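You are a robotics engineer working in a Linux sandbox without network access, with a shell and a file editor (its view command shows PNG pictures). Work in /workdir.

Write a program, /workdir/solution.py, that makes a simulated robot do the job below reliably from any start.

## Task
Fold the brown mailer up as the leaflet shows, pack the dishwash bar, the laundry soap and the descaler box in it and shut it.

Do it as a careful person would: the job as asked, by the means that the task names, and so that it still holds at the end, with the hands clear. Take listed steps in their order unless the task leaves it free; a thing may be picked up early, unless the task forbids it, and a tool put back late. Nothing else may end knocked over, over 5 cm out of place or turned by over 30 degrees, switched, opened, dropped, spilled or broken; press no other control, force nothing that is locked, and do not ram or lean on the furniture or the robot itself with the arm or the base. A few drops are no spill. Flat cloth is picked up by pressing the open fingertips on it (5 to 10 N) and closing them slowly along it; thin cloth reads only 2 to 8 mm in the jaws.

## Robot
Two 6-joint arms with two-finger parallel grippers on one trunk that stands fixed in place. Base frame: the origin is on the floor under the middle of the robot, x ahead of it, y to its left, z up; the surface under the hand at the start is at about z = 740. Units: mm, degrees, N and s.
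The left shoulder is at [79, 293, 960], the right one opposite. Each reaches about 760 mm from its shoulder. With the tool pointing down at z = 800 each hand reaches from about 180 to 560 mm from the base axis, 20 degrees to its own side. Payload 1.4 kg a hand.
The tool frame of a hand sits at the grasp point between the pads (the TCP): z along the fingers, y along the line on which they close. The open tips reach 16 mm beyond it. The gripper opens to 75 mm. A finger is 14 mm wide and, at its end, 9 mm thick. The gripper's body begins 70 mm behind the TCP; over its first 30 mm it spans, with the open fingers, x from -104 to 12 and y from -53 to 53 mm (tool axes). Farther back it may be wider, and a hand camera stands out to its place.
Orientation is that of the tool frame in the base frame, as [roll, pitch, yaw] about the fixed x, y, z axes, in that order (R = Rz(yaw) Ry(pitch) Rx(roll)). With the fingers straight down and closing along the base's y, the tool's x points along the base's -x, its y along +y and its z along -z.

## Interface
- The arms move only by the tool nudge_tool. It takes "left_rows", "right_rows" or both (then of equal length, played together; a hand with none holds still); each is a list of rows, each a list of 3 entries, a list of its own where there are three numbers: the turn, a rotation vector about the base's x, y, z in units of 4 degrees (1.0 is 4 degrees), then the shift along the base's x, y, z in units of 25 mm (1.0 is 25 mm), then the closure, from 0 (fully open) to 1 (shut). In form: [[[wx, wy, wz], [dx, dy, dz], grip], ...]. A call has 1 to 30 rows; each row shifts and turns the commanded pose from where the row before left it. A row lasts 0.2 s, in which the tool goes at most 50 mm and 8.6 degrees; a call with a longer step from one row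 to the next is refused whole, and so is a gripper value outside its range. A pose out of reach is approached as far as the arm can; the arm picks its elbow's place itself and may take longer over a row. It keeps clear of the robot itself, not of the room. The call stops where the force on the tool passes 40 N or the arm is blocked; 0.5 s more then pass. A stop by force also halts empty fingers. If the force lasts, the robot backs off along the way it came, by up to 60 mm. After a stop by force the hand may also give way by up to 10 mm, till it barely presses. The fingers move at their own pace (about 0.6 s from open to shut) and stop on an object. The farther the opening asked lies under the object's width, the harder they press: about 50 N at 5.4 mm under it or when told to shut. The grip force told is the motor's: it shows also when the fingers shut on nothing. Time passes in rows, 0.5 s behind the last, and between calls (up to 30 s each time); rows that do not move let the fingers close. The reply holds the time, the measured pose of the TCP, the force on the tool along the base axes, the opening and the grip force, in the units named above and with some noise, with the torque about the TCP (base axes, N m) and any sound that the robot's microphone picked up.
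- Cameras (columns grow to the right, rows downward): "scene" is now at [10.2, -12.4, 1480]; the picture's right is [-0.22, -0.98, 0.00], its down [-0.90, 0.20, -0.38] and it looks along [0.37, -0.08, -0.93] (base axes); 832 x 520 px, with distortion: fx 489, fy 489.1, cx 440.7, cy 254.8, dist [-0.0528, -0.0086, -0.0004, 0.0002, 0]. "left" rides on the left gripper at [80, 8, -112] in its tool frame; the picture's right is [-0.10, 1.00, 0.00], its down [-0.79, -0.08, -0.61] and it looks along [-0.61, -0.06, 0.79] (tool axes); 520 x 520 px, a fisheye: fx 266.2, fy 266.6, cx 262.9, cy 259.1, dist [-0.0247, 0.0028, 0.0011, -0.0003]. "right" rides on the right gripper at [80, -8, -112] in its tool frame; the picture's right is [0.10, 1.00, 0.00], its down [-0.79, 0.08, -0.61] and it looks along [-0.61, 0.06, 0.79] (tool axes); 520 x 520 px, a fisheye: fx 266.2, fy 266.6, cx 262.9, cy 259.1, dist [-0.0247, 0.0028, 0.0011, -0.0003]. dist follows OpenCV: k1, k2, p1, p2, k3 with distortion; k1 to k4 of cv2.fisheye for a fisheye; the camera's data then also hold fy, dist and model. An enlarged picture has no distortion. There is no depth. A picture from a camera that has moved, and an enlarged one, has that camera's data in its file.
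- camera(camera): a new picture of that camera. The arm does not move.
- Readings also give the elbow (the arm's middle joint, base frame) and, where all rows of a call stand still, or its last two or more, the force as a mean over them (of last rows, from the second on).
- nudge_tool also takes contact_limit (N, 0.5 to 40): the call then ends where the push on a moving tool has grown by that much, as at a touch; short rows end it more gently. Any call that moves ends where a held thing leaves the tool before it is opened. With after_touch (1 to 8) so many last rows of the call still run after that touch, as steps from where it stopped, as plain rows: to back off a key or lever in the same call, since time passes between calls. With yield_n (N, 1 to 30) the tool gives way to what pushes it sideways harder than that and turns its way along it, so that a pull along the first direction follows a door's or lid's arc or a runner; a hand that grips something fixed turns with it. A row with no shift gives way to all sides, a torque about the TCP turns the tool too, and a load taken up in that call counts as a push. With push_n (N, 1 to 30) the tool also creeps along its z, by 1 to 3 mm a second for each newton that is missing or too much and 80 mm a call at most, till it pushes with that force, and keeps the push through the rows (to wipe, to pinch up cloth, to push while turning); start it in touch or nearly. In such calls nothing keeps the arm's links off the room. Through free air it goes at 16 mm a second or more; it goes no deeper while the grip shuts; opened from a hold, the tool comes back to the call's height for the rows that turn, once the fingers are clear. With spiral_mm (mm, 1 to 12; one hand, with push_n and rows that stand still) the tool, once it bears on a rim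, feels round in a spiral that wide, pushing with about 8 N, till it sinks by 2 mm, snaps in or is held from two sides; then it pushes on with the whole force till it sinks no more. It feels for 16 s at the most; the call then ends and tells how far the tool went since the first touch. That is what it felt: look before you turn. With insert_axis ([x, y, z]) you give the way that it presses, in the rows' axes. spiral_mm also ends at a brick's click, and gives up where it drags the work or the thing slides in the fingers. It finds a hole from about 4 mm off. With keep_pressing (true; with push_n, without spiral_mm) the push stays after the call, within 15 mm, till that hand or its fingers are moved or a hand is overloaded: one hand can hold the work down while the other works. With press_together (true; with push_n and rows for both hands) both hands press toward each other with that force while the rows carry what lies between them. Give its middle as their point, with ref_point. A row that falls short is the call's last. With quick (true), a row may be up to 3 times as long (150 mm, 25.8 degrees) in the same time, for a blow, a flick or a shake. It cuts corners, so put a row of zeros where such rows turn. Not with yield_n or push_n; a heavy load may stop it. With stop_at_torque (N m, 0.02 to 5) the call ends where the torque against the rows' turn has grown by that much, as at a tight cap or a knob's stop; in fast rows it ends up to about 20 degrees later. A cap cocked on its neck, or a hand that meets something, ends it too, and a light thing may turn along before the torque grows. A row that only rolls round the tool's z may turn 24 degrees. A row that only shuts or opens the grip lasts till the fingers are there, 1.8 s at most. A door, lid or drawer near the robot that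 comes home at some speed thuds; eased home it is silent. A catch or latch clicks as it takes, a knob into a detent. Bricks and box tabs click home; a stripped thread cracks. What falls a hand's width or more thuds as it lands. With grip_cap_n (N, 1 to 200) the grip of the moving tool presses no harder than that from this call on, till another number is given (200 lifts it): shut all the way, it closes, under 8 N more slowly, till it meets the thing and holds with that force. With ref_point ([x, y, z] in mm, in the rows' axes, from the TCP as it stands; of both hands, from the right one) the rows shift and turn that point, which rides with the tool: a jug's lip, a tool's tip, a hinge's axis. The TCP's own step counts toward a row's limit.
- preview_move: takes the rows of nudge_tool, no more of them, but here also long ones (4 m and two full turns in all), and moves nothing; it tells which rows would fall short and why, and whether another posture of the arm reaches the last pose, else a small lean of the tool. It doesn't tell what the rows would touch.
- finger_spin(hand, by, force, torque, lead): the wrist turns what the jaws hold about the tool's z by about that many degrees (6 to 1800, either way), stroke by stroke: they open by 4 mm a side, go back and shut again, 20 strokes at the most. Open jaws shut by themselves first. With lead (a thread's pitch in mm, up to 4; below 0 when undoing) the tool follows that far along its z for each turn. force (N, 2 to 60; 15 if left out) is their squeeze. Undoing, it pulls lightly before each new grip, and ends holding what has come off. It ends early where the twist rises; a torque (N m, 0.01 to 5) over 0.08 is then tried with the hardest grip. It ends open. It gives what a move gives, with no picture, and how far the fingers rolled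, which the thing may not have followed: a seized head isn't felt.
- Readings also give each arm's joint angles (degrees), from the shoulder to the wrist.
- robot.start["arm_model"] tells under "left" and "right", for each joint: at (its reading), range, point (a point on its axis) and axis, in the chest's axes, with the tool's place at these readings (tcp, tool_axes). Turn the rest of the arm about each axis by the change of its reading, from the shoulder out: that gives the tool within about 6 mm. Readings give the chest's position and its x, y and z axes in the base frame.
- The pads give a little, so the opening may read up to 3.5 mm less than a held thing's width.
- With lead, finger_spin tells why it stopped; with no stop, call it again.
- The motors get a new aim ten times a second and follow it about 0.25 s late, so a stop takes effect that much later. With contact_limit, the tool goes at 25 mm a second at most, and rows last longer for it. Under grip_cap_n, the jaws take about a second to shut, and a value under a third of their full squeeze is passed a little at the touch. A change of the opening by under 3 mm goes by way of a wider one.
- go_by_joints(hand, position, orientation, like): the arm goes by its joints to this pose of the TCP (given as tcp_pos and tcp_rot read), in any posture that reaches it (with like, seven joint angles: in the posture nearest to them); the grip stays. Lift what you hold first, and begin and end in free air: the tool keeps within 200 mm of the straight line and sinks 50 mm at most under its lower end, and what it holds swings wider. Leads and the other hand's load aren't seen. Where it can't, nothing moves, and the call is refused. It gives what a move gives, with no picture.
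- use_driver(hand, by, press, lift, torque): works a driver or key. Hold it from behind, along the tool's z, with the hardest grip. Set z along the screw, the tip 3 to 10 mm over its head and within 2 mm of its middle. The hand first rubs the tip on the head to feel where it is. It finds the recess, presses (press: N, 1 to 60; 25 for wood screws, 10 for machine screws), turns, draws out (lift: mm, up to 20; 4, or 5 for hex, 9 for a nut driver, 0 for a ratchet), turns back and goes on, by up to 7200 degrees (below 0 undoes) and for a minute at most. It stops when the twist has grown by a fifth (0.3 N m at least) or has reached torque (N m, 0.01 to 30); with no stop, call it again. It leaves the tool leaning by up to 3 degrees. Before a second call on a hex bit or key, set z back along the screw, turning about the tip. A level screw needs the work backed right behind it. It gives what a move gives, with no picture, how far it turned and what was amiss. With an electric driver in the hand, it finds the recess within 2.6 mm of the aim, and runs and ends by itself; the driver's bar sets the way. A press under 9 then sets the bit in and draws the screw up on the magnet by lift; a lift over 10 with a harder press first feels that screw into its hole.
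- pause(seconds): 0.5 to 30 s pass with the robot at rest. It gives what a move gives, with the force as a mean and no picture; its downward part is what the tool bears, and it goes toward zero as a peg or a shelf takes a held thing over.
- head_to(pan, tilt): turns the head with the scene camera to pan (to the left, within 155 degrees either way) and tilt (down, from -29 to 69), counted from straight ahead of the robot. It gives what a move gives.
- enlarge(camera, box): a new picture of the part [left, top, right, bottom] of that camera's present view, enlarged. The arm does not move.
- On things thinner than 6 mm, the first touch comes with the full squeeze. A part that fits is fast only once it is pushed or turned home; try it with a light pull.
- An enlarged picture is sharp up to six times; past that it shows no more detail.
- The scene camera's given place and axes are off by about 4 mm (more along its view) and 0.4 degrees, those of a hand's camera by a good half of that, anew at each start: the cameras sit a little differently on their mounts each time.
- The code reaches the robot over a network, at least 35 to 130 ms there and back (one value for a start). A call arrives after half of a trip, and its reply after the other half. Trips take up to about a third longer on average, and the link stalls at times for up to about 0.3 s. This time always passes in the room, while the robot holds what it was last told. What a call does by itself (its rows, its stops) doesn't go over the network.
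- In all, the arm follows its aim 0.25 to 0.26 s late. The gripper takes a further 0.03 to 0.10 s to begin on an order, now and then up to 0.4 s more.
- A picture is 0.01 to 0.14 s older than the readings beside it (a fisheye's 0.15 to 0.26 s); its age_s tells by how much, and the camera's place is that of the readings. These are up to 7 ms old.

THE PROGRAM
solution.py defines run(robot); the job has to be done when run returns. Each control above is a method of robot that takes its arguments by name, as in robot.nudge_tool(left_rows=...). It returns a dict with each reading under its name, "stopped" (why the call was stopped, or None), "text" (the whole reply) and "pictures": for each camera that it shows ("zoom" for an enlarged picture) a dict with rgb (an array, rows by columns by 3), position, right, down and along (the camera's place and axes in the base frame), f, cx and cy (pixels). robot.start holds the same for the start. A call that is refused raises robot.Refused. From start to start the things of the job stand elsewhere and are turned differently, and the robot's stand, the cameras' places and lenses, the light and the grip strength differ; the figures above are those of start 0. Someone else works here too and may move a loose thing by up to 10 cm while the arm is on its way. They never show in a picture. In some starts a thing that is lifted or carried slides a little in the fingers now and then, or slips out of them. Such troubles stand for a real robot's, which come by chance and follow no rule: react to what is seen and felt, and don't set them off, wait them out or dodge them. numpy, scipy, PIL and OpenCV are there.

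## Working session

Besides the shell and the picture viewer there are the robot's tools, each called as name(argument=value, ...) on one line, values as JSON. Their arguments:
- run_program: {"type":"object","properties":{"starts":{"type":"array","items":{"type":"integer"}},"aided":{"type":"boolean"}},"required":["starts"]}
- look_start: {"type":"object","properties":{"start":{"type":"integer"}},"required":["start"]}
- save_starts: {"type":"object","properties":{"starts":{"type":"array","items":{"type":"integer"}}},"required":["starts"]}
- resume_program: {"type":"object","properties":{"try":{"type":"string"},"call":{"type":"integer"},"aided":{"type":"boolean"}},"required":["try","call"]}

Start 0 reads:
t: 0.0
left_tcp_pos: [354.3, 173.3, 953.0]
left_tcp_rot: [-179.7, 0.0, 179.9]
left_contact_force: [-0.3, 0.7, -0.2]
left_moment: [0.0, -0.03, 0.02]
left_gripper_width: 74.5
left_finger_force: 0.1
left_joint angles: [20.4, 19.7, 0.0, 87.5, 72.7, 89.7, 20.3]
left_elbow: [162.0, 264.4, 1207.6]
right_tcp_pos: [319.4, -98.2, 953.0]
right_tcp_rot: [179.6, 0.1, -179.9]
right_contact_force: [-0.6, -0.5, 0.0]
right_moment: [0.0, 0.02, -0.01]
right_gripper_width: 75.1
right_finger_force: 0.1
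right_joint angles: [33.5, 20.3, 0.0, 86.7, 72.7, 89.7, 33.5]
right_elbow: [154.2, -239.4, 1210.1]
chest position: [0.1, -0.1, 960.2]
chest axes: [[1.0, 0.0, 0.0], [0.0, 1.0, 0.0], [0.0, 0.0, 1.0]]
head pan, tilt: [-12.5, 67.8]
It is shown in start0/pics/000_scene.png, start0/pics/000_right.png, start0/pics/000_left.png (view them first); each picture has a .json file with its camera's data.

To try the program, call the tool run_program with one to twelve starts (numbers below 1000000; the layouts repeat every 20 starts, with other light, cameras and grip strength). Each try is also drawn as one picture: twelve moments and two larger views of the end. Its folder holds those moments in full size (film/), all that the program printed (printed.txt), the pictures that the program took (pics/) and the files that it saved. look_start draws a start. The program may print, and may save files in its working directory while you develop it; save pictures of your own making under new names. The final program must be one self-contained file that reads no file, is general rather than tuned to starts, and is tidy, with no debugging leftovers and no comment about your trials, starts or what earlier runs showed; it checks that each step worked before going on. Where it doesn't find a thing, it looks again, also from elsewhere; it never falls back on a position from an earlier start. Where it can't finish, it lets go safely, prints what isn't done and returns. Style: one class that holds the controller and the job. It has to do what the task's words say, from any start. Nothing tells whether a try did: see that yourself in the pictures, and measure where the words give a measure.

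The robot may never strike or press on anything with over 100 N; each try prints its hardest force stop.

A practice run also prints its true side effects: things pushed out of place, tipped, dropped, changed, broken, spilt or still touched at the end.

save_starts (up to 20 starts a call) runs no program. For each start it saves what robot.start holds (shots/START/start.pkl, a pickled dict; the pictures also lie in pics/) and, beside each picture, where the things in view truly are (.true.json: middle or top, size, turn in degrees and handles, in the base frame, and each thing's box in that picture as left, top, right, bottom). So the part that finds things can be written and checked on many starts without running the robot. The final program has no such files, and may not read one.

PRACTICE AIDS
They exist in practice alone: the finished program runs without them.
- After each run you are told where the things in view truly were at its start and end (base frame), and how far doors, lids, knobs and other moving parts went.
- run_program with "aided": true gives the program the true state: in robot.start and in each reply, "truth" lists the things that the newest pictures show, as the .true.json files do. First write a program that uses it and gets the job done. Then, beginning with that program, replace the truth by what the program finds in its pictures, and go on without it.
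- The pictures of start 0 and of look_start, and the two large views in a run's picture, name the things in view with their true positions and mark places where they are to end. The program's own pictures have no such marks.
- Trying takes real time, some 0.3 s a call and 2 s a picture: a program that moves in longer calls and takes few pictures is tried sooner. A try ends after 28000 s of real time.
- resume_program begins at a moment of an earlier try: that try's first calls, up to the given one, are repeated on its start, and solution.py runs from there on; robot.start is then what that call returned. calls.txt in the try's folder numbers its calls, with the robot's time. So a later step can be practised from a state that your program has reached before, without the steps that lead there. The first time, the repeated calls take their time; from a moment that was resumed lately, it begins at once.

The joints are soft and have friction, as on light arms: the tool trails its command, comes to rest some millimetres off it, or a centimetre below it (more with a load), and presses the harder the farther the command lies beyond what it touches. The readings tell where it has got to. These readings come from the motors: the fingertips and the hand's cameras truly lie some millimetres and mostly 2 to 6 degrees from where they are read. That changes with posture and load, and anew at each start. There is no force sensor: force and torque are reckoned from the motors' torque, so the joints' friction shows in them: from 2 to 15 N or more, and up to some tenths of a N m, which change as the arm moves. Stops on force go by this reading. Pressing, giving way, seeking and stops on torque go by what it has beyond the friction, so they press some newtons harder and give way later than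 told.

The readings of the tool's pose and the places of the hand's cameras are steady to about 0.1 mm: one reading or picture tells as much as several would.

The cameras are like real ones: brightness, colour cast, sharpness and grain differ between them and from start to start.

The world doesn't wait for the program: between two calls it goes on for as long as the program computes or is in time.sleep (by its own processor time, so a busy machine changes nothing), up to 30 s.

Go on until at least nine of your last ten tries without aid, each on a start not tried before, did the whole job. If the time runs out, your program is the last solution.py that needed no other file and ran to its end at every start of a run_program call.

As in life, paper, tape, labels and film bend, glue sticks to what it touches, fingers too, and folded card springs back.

```bash
cd /workdir; ls -laR . | head -60; cat start0/pics/*.json; nproc; free -g; python3 -V
```

```text
.:
total 16
drwxr-xr-x  4 agent agent 4096 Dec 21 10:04 .
drwxr-xr-x 22 root  root  4096 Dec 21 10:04 ..
drwxr-xr-x  2 agent agent 4096 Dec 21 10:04 pics
drwxr-xr-x  3 agent agent 4096 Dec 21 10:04 start0

./pics:
total 8
drwxr-xr-x 2 agent agent 4096 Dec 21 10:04 .
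drwxr-xr-x 4 agent agent 4096 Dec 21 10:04 ..

./start0:
total 12
drwxr-xr-x 3 agent agent 4096 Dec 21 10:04 .
drwxr-xr-x 4 agent agent 4096 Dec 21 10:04 ..
drwxr-xr-x 2 agent agent 4096 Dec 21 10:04 pics

./start0/pics:
total 1240
drwxr-xr-x 2 agent agent   4096 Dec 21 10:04 .
drwxr-xr-x 3 agent agent   4096 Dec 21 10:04 ..
-rw-r--r-- 1 agent agent    273 Jan  1  1970 000_left.json
-rw-r--r-- 1 agent agent 363078 Jan  1  1970 000_left.png
-rw-r--r-- 1 agent agent    272 Jan  1  1970 000_right.json
-rw-r--r-- 1 agent agent 336256 Jan  1  1970 000_right.png
-rw-r--r-- 1 agent agent    274 Jan  1  1970 000_scene.json
-rw-r--r-- 1 agent agent 544345 Jan  1  1970 000_scene.png
{"position": [275.3, 181.7, 1065.8], "right": [0.0989, 0.9951, -0.0069], "down": [0.7872, -0.074, 0.6123], "along": [0.6088, -0.066, -0.7906], "f": 266.2, "cx": 262.9, "cy": 259.1, "fy": 266.6, "dist": [-0.0247, 0.0028, 0.0011, -0.0003], "model": "fisheye", "age_s": 0.206}{"position": [241.4, -107.0, 1064.9], "right": [-0.0997, 0.995, 0.0044], "down": [0.7859, 0.076, 0.6137], "along": [0.6103, 0.0647, -0.7895], "f": 266.2, "cx": 262.9, "cy": 259.1, "fy": 266.6, "dist": [-0.0247, 0.0028, 0.0011, -0.0003], "model": "fisheye", "age_s": 0.191}{"position": [10.2, -12.4, 1480.0], "right": [-0.2163, -0.9763, 0.0], "down": [-0.904, 0.2003, -0.3776], "along": [0.3687, -0.0817, -0.926], "f": 489.0, "cx": 440.7, "cy": 254.8, "fy": 489.1, "dist": [-0.0528, -0.0086, -0.0004, 0.0002, 0], "model": "radial", "age_s": 0.047}2
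               total        used        free      shared  buff/cache   available
Mem:               3           0           3           0           0           3
Swap:              0           0           0
Python 3.13.15
```

View /workdir/start0/pics/000_scene.png

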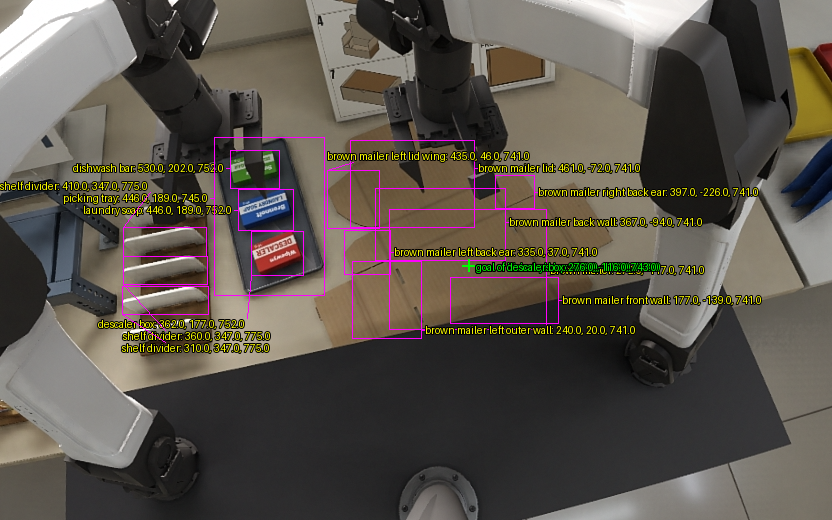

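View /workdir/start0/pics/000_right.png

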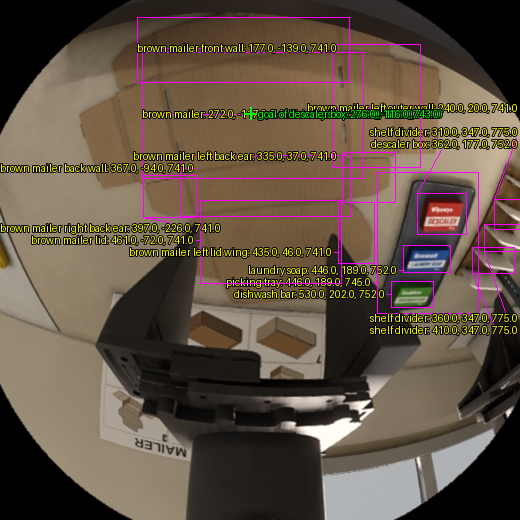

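View /workdir/start0/pics/000_left.png

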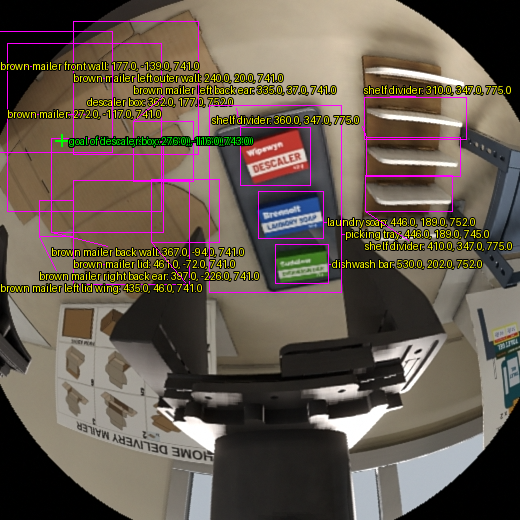

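save_starts(starts=[0,1,2,3,4,5,6,7,8,9,10,11,12,13,14,15,16,17,18,19])

```text
shots/0: start.pkl, pics/000_scene.true.json, pics/000_right.true.json, pics/000_left.true.json
shots/1: start.pkl, pics/000_scene.true.json, pics/000_right.true.json, pics/000_left.true.json
shots/2: start.pkl, pics/000_scene.true.json, pics/000_right.true.json, pics/000_left.true.json
shots/3: start.pkl, pics/000_scene.true.json, pics/000_right.true.json, pics/000_left.true.json
shots/4: start.pkl, pics/000_scene.true.json, pics/000_right.true.json, pics/000_left.true.json
shots/5: start.pkl, pics/000_scene.true.json, pics/000_right.true.json, pics/000_left.true.json
shots/6: start.pkl, pics/000_scene.true.json, pics/000_right.true.json, pics/000_left.true.json
shots/7: start.pkl, pics/000_scene.true.json, pics/000_right.true.json, pics/000_left.true.json
shots/8: start.pkl, pics/000_scene.true.json, pics/000_right.true.json, pics/000_left.true.json
shots/9: start.pkl, pics/000_scene.true.json, pics/000_right.true.json, pics/000_left.true.json
shots/10: start.pkl, pics/000_scene.true.json, pics/000_right.true.json, pics/000_left.true.json
shots/11: start.pkl, pics/000_scene.true.json, pics/000_right.true.json, pics/000_left.true.json
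shots/12: start.pkl, pics/000_scene.true.json, pics/000_right.true.json, pics/000_left.true.json
shots/13: start.pkl, pics/000_scene.true.json, pics/000_right.true.json, pics/000_left.true.json
shots/14: start.pkl, pics/000_scene.true.json, pics/000_right.true.json, pics/000_left.true.json
shots/15: start.pkl, pics/000_scene.true.json, pics/000_right.true.json, pics/000_left.true.json
shots/16: start.pkl, pics/000_scene.true.json, pics/000_right.true.json, pics/000_left.true.json
shots/17: start.pkl, pics/000_scene.true.json, pics/000_right.true.json, pics/000_left.true.json
shots/18: start.pkl, pics/000_scene.true.json, pics/000_right.true.json, pics/000_left.true.json
shots/19: start.pkl, pics/000_scene.true.json, pics/000_right.true.json, pics/000_left.true.json
```

look_start(start=1)

```text
t: 0.0
left_tcp_pos: [312.7, 116.3, 952.9]
left_tcp_rot: [-179.7, 0.0, 179.8]
left_contact_force: [-0.4, 0.0, 0.0]
left_moment: [0.01, -0.01, 0.02]
left_gripper_width: 74.9
left_finger_force: 0.0
left_joint angles: [31.7, 16.9, 0.0, 91.2, 71.6, 89.8, 31.5]
left_elbow: [143.2, 250.8, 1214.2]
right_tcp_pos: [318.1, -104.3, 986.1]
right_tcp_rot: [-179.9, 0.2, -179.8]
right_contact_force: [0.7, 0.5, 0.6]
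right_moment: [0.01, -0.01, -0.01]
right_gripper_width: 74.9
right_finger_force: 0.0
right_joint angles: [33.0, 19.4, 0.0, 80.3, 80.1, 90.2, 32.9]
right_elbow: [151.4, -242.4, 1207.7]
chest position: [0.1, 0.0, 960.0]
chest axes: [[1.0, 0.0004, 0.0], [-0.0004, 1.0, 0.0], [0.0, 0.0, 1.0]]
head pan, tilt: [-9.6, 67.4]
pictures: runs/002_start1/pics/000_scene.png, runs/002_start1/pics/000_right.png, runs/002_start1/pics/000_left.png
```

```bash
cd /workdir; python3 -c "
import json,pickle
for c in ['scene','right','left']:
    d=json.load(open(f'shots/0/pics/000_{c}.true.json'))
    print(c)
    for t in (d if isinstance(d,list) else d.items()): print(t)
s=pickle.load(open('shots/0/start.pkl','rb'))
for k,v in s.items():
    if k!='pictures': print(k,v)
print({k:(v if k!='rgb' else v.shape) for k,v in s['pictures']['scene'].items()})
"
```

```text
scene
('time_s', 0.0)
('things', [{'name': 'brown mailer', 'centre': [272.0, -117.0, 741.0], 'size': [216.0, 133.0, 3.0], 'yaw': -77.0, 'tilt': 0, 'foot_top_z': [740.0, 743.0], 'box': [389, 209, 546, 329]}, {'name': 'dishwash bar', 'centre': [530.0, 202.0, 752.0], 'size': [75.0, 48.0, 17.0], 'yaw': 95.0, 'tilt': 0, 'foot_top_z': [744.0, 761.0], 'box': [230, 150, 279, 188]}, {'name': 'brown mailer inside', 'top': [276.0, -116.0, 743.0], 'size': [172.0, 106.0], 'yaw': -77.0}, {'name': 'laundry soap', 'centre': [446.0, 189.0, 752.0], 'size': [80.0, 45.0, 16.0], 'yaw': 98.0, 'tilt': 0, 'foot_top_z': [744.0, 760.0], 'box': [238, 189, 293, 230]}, {'name': 'descaler box', 'centre': [362.0, 177.0, 752.0], 'size': [70.0, 50.0, 16.0], 'yaw': 102.0, 'tilt': 0, 'foot_top_z': [744.0, 760.0], 'box': [251, 231, 303, 275]}, {'name': 'brown mailer back wall', 'centre': [367.0, -94.0, 741.0], 'moves': 'turns', 'axis': [0.23, -0.97, 0.0], 'pivot':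 [337.0, -101.0, 741.0], 'now': -0.0, 'shut_open': [90.0, 0.0], 'box': [375, 188, 505, 260]}, {'name': 'picking tray', 'centre': [446.0, 189.0, 745.0], 'size': [130.0, 270.0, 10.0], 'yaw': 98.0, 'tilt': 0, 'foot_top_z': [740.0, 750.0], 'box': [214, 137, 324, 295]}, {'name': 'shelf divider', 'centre': [360.0, 347.0, 775.0], 'size': [5.0, 111.0, 55.0], 'yaw': 0.0, 'tilt': 0, 'foot_top_z': [748.0, 803.0], 'box': [123, 256, 207, 284]}, {'name': 'brown mailer left back ear', 'centre': [335.0, 37.0, 741.0], 'handles': [[325.0, 60.0, 741.0]], 'moves': 'turns', 'axis': [0.97, 0.23, 0.0], 'pivot': [344.0, 8.0, 741.0], 'now': 0.0, 'shut_open': [90.0, 0.0], 'box': [344, 230, 390, 274]}, {'name': 'shelf divider', 'centre': [310.0, 347.0, 775.0], 'size': [5.0, 111.0, 55.0], 'yaw': 0.0, 'tilt': 0, 'foot_top_z': [748.0, 803.0], 'box': [122, 286, 208, 314]}, {'name': 'brown mailer left outer wall', 'centre': [240.0, 20.0, 741.0], 'moves': 'turns', 'axis': [0.97, 0.23, 0.0], 'pivot': [247.0, -11.0, 741.0], 'now': 0.0, 'shut_open': [90.0, 0.0], 'box': [352, 261, 421, 338]}, {'name': 'shelf divider', 'centre': [410.0, 347.0, 775.0], 'size': [5.0, 111.0, 55.0], 'yaw': 0.0, 'tilt': 0, 'foot_top_z': [748.0, 803.0], 'box': [123, 227, 206, 256]}, {'name': 'brown mailer lid', 'centre': [461.0, -72.0, 741.0], 'moves': 'turns', 'axis': [0.23, -0.97, 0.0], 'pivot': [398.0, -87.0, 741.0], 'now': 0.0, 'shut_open': [90.0, 0.0], 'box': [350, 140, 474, 227]}, {'name': 'brown mailer front wall', 'centre': [177.0, -139.0, 741.0], 'moves': 'turns', 'axis': [-0.23, 0.97, 0.0], 'pivot': [207.0, -132.0, 741.0], 'now': 0.0, 'shut_open': [90.0, 0.0], 'box': [450, 277, 558, 323]}, {'name': 'brown mailer right back ear', 'centre': [397.0, -226.0, 741.0], 'handles': [[399.0, -250.0, 741.0]], 'moves': 'turns', 'axis':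 [-0.97, -0.23, 0.0], 'pivot': [392.0, -196.0, 741.0], 'now': 0.0, 'shut_open': [90.0, 0.0], 'box': [495, 175, 534, 208]}, {'name': 'brown mailer left lid wing', 'centre': [435.0, 46.0, 741.0], 'handles': [[444.0, 71.0, 741.0]], 'moves': 'turns', 'axis': [0.97, 0.23, 0.0], 'pivot': [437.0, 22.0, 741.0], 'now': 0.0, 'shut_open': [90.0, 0.0], 'box': [327, 170, 379, 228]}])
right
('time_s', 0.0)
('things', [{'name': 'brown mailer', 'centre': [272.0, -117.0, 741.0], 'size': [216.0, 133.0, 3.0], 'yaw': -77.0, 'tilt': 0, 'foot_top_z': [740.0, 743.0], 'box': [142, 52, 363, 178]}, {'name': 'dishwash bar', 'centre': [530.0, 202.0, 752.0], 'size': [75.0, 48.0, 17.0], 'yaw': 95.0, 'tilt': 0, 'foot_top_z': [744.0, 761.0], 'box': [391, 281, 433, 307]}, {'name': 'brown mailer inside', 'top': [276.0, -116.0, 743.0], 'size': [172.0, 106.0], 'yaw': -77.0}, {'name': 'laundry soap', 'centre': [446.0, 189.0, 752.0], 'size': [80.0, 45.0, 16.0], 'yaw': 98.0, 'tilt': 0, 'foot_top_z': [744.0, 760.0], 'box': [403, 245, 450, 272]}, {'name': 'descaler box', 'centre': [362.0, 177.0, 752.0], 'size': [70.0, 50.0, 16.0], 'yaw': 102.0, 'tilt': 0, 'foot_top_z': [744.0, 760.0], 'box': [417, 193, 466, 234]}, {'name': 'brown mailer back wall', 'centre': [367.0, -94.0, 741.0], 'moves': 'turns', 'axis': [0.23, -0.97, 0.0], 'pivot': [337.0, -101.0, 741.0], 'now': -0.0, 'shut_open': [90.0, 0.0], 'box': [181, 155, 350, 216]}, {'name': 'picking tray', 'centre': [446.0, 189.0, 745.0], 'size': [130.0, 270.0, 10.0], 'yaw': 98.0, 'tilt': 0, 'foot_top_z': [740.0, 750.0], 'box': [377, 172, 478, 313]}, {'name': 'shelf divider', 'centre': [360.0, 347.0, 775.0], 'size': [5.0, 111.0, 55.0], 'yaw': 0.0, 'tilt': 0, 'foot_top_z': [748.0, 803.0], 'box': [484, 224, 527, 251]}, {'name': 'brown mailer left back ear', 'centre': [335.0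, 37.0, 741.0], 'handles': [[325.0, 60.0, 741.0]], 'moves': 'turns', 'axis': [0.97, 0.23, 0.0], 'pivot': [344.0, 8.0, 741.0], 'now': 0.0, 'shut_open': [90.0, 0.0], 'box': [343, 152, 395, 202]}, {'name': 'shelf divider', 'centre': [310.0, 347.0, 775.0], 'size': [5.0, 111.0, 55.0], 'yaw': 0.0, 'tilt': 0, 'foot_top_z': [748.0, 803.0], 'box': [494, 199, 539, 229]}, {'name': 'brown mailer left outer wall', 'centre': [240.0, 20.0, 741.0], 'moves': 'turns', 'axis': [0.97, 0.23, 0.0], 'pivot': [247.0, -11.0, 741.0], 'now': 0.0, 'shut_open': [90.0, 0.0], 'box': [332, 44, 420, 167]}, {'name': 'shelf divider', 'centre': [410.0, 347.0, 775.0], 'size': [5.0, 111.0, 55.0], 'yaw': 0.0, 'tilt': 0, 'foot_top_z': [748.0, 803.0], 'box': [472, 247, 514, 273]}, {'name': 'brown mailer lid', 'centre': [461.0, -72.0, 741.0], 'moves': 'turns', 'axis': [0.23, -0.97, 0.0], 'pivot': [398.0, -87.0, 741.0], 'now': 0.0, 'shut_open': [90.0, 0.0], 'box': [200, 200, 341, 283]}, {'name': 'brown mailer front wall', 'centre': [177.0, -139.0, 741.0], 'moves': 'turns', 'axis': [-0.23, 0.97, 0.0], 'pivot': [207.0, -132.0, 741.0], 'now': 0.0, 'shut_open': [90.0, 0.0], 'box': [137, 17, 349, 82]}, {'name': 'brown mailer right back ear', 'centre': [397.0, -226.0, 741.0], 'handles': [[399.0, -250.0, 741.0]], 'moves': 'turns', 'axis': [-0.97, -0.23, 0.0], 'pivot': [392.0, -196.0, 741.0], 'now': 0.0, 'shut_open': [90.0, 0.0], 'box': [143, 175, 196, 217]}, {'name': 'brown mailer left lid wing', 'centre': [435.0, 46.0, 741.0], 'handles': [[444.0, 71.0, 741.0]], 'moves': 'turns', 'axis': [0.97, 0.23, 0.0], 'pivot': [437.0, 22.0, 741.0], 'now': 0.0, 'shut_open': [90.0, 0.0], 'box': [338, 202, 374, 263]}])
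left
('time_s', 0.0)
('things', [{'name': 'brown mailer', 'centre': [272.0, -117.0, 741.0], 'size': [216.0, 133.0, 3.0], 'yaw': -77.0, 'tilt': 0, 'foot_top_z': [740.0, 743.0], 'box': [7, 43, 161, 211]}, {'name': 'dishwash bar', 'centre': [530.0, 202.0, 752.0], 'size': [75.0, 48.0, 17.0], 'yaw': 95.0, 'tilt': 0, 'foot_top_z': [744.0, 761.0], 'box': [275, 244, 328, 283]}, {'name': 'brown mailer inside', 'top': [276.0, -116.0, 743.0], 'size': [172.0, 106.0], 'yaw': -77.0}, {'name': 'laundry soap', 'centre': [446.0, 189.0, 752.0], 'size': [80.0, 45.0, 16.0], 'yaw': 98.0, 'tilt': 0, 'foot_top_z': [744.0, 760.0], 'box': [258, 191, 323, 238]}, {'name': 'descaler box', 'centre': [362.0, 177.0, 752.0], 'size': [70.0, 50.0, 16.0], 'yaw': 102.0, 'tilt': 0, 'foot_top_z': [744.0, 760.0], 'box': [240, 127, 310, 185]}, {'name': 'brown mailer back wall', 'centre': [367.0, -94.0, 741.0], 'moves': 'turns', 'axis': [0.23, -0.97, 0.0], 'pivot': [337.0, -101.0, 741.0], 'now': -0.0, 'shut_open': [90.0, 0.0], 'box': [51, 138, 163, 232]}, {'name': 'picking tray', 'centre': [446.0, 189.0, 745.0], 'size': [130.0, 270.0, 10.0], 'yaw': 98.0, 'tilt': 0, 'foot_top_z': [740.0, 750.0], 'box': [209, 105, 341, 292]}, {'name': 'shelf divider', 'centre': [360.0, 347.0, 775.0], 'size': [5.0, 111.0, 55.0], 'yaw': 0.0, 'tilt': 0, 'foot_top_z': [748.0, 803.0], 'box': [366, 137, 460, 176]}, {'name': 'brown mailer left back ear', 'centre': [335.0, 37.0, 741.0], 'handles': [[325.0, 60.0, 741.0]], 'moves': 'turns', 'axis': [0.97, 0.23, 0.0], 'pivot': [344.0, 8.0, 741.0], 'now': 0.0, 'shut_open': [90.0, 0.0], 'box': [133, 121, 193, 181]}, {'name': 'shelf divider', 'centre': [310.0, 347.0, 775.0], 'size': [5.0, 111.0, 55.0], 'yaw': 0.0, 'tilt': 0, 'foot_top_z': [748.0, 803.0], 'box': [364, 97, 466, 139]}, {'name': 'brown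 mailer left outer wall', 'centre': [240.0, 20.0, 741.0], 'moves': 'turns', 'axis': [0.97, 0.23, 0.0], 'pivot': [247.0, -11.0, 741.0], 'now': 0.0, 'shut_open': [90.0, 0.0], 'box': [73, 21, 198, 154]}, {'name': 'shelf divider', 'centre': [410.0, 347.0, 775.0], 'size': [5.0, 111.0, 55.0], 'yaw': 0.0, 'tilt': 0, 'foot_top_z': [748.0, 803.0], 'box': [365, 175, 452, 211]}, {'name': 'brown mailer lid', 'centre': [461.0, -72.0, 741.0], 'moves': 'turns', 'axis': [0.23, -0.97, 0.0], 'pivot': [398.0, -87.0, 741.0], 'now': 0.0, 'shut_open': [90.0, 0.0], 'box': [73, 180, 189, 284]}, {'name': 'brown mailer front wall', 'centre': [177.0, -139.0, 741.0], 'moves': 'turns', 'axis': [-0.23, 0.97, 0.0], 'pivot': [207.0, -132.0, 741.0], 'now': 0.0, 'shut_open': [90.0, 0.0], 'box': [-3, 31, 112, 152]}, {'name': 'brown mailer right back ear', 'centre': [397.0, -226.0, 741.0], 'handles': [[399.0, -250.0, 741.0]], 'moves': 'turns', 'axis': [-0.97, -0.23, 0.0], 'pivot': [392.0, -196.0, 741.0], 'now': 0.0, 'shut_open': [90.0, 0.0], 'box': [39, 200, 73, 236]}, {'name': 'brown mailer left lid wing', 'centre': [435.0, 46.0, 741.0], 'handles': [[444.0, 71.0, 741.0]], 'moves': 'turns', 'axis': [0.97, 0.23, 0.0], 'pivot': [437.0, 22.0, 741.0], 'now': 0.0, 'shut_open': [90.0, 0.0], 'box': [151, 179, 219, 242]}])
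stopped None
text t: 0.0
left_tcp_pos: [354.3, 173.3, 953.0]
left_tcp_rot: [-179.7, 0.0, 179.9]
left_contact_force: [-0.3, 0.7, -0.2]
left_moment: [0.0, -0.03, 0.02]
left_gripper_width: 74.5
left_finger_force: 0.1
left_joint angles: [20.4, 19.7, 0.0, 87.5, 72.7, 89.7, 20.3]
left_elbow: [162.0, 264.4, 1207.6]
right_tcp_pos: [319.4, -98.2, 953.0]
right_tcp_rot: [179.6, 0.1, -179.9]
right_contact_force: [-0.6, -0.5, 0.0]
right_moment: [0.0, 0.02, -0.01]
right_gripper_width: 75.1
right_finger_force: 0.1
right_joint angles: [33.5, 20.3, 0.0, 86.7, 72.7, 89.7, 33.5]
right_elbow: [154.2, -239.4, 1210.1]
chest position: [0.1, -0.1, 960.2]
chest axes: [[1.0, 0.0, 0.0], [0.0, 1.0, 0.0], [0.0, 0.0, 1.0]]
head pan, tilt: [-12.5, 67.8]
t 0.0
left_tcp_pos [354.3, 173.3, 953.0]
left_tcp_rot [-179.7, 0.0, 179.9]
left_contact_force [-0.3, 0.7, -0.2]
left_moment [0.0, -0.03, 0.02]
left_gripper_width 74.5
left_finger_force 0.1
left_joint angles [20.4, 19.7, 0.0, 87.5, 72.7, 89.7, 20.3]
left_elbow [162.0, 264.4, 1207.6]
right_tcp_pos [319.4, -98.2, 953.0]
right_tcp_rot [179.6, 0.1, -179.9]
right_contact_force [-0.6, -0.5, 0.0]
right_moment [0.0, 0.02, -0.01]
right_gripper_width 75.1
right_finger_force 0.1
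right_joint angles [33.5, 20.3, 0.0, 86.7, 72.7, 89.7, 33.5]
right_elbow [154.2, -239.4, 1210.1]
chest position [0.1, -0.1, 960.2]
chest axes [[1.0, 0.0, 0.0], [0.0, 1.0, 0.0], [0.0, 0.0, 1.0]]
head pan, tilt [-12.5, 67.8]
arm_model {'left': {'at': [20.42, 19.73, 0.0, 87.53, 72.66, 89.73, 20.28], 'range': [[-148.0, 173.0], [-88.0, 118.0], [0.0, 0.0], [2.0, 175.0], [-88.0, 88.0], [2.0, 178.0], [-118.0, 118.0]], 'point': [[60.0, 300.0, -40.9], [78.7, 293.0, 0.0], [78.7, 293.0, 0.0], [162.2, 261.9, 248.5], [398.2, 174.1, 233.1], [435.3, 160.3, 159.2], [398.3, 173.9, 123.8]], 'axis': [[0.0, 0.0, -1.0], [0.3489, 0.9371, 0.0], [0.0, 0.0, 0.0], [0.3489, 0.9371, 0.0], [0.3489, 0.9371, 0.0], [0.9371, -0.3489, 0.0015], [0.0002, 0.005, 1.0]], 'slides': [False, False, False, False, False, False, False], 'tcp': [354.3, 173.3, -7.1], 'tool_axes': [[-1.0, 0.0024, 0.0002], [0.0024, 1.0, -0.005], [-0.0002, -0.005, -1.0]]}, 'right': {'at': [33.53, 20.27, 0.0, 86.73, 72.72, 89.75, 33.47], 'range': [[-148.0, 173.0], [-88.0, 118.0], [0.0, 0.0], [2.0, 175.0], [-88.0, 88.0], [2.0, 178.0], [-118.0, 118.0]], 'point': [[60.0, -300.0, -40.9], [76.7, -288.9, 0.0], [76.7, -288.9, 0.0], [152.9, -238.4, 247.6], [362.8, -99.3, 233.4], [396.1, -77.3, 159.6], [363.2, -98.9, 124.1]], 'axis': [[0.0, 0.0, 1.0], [-0.5524, 0.8336, 0.0], [0.0, 0.0, 0.0], [-0.5524, 0.8336, 0.0], [-0.5524, 0.8336, 0.0], [-0.8336, -0.5524, -0.0048], [0.0016, 0.0063, -1.0]], 'slides': [False, False, False, False, False, False, False], 'tcp': [319.4, -98.1, -7.0], 'tool_axes': [[-1.0, -0.001, -0.0016], [-0.001, 1.0, 0.0063], [0.0016, 0.0063, -1.0]]}}
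{'position': array([  10.2,  -12.4, 1480. ]), 'right': array([-0.2163, -0.9763,  0.    ]), 'down': array([-0.904 ,  0.2003, -0.3776]), 'along': array([ 0.3687, -0.0817, -0.926 ]), 'f': 489.0, 'cx': 440.7, 'cy': 254.8, 'fy': 489.1, 'dist': array([-0.0528, -0.0086, -0.0004,  0.0002,  0.    ]), 'model': 'radial', 'age_s': 0.047, 'rgb': (520, 832, 3)}
```

```bash
cd /workdir; mkdir -p tmp; python3 -c "
from PIL import Image
for g in range(2):
  W=Image.new('RGB',(624*3,390*4))
  for i in range(10):
    im=Image.open(f'shots/{g*10+i}/pics/000_scene.png').resize((624,390))
    W.paste(im,((i%3)*624,(i//3)*390))
  W.save(f'tmp/all{g}.png')
"; pip list 2>/dev/null
```

```text
(no output)
```

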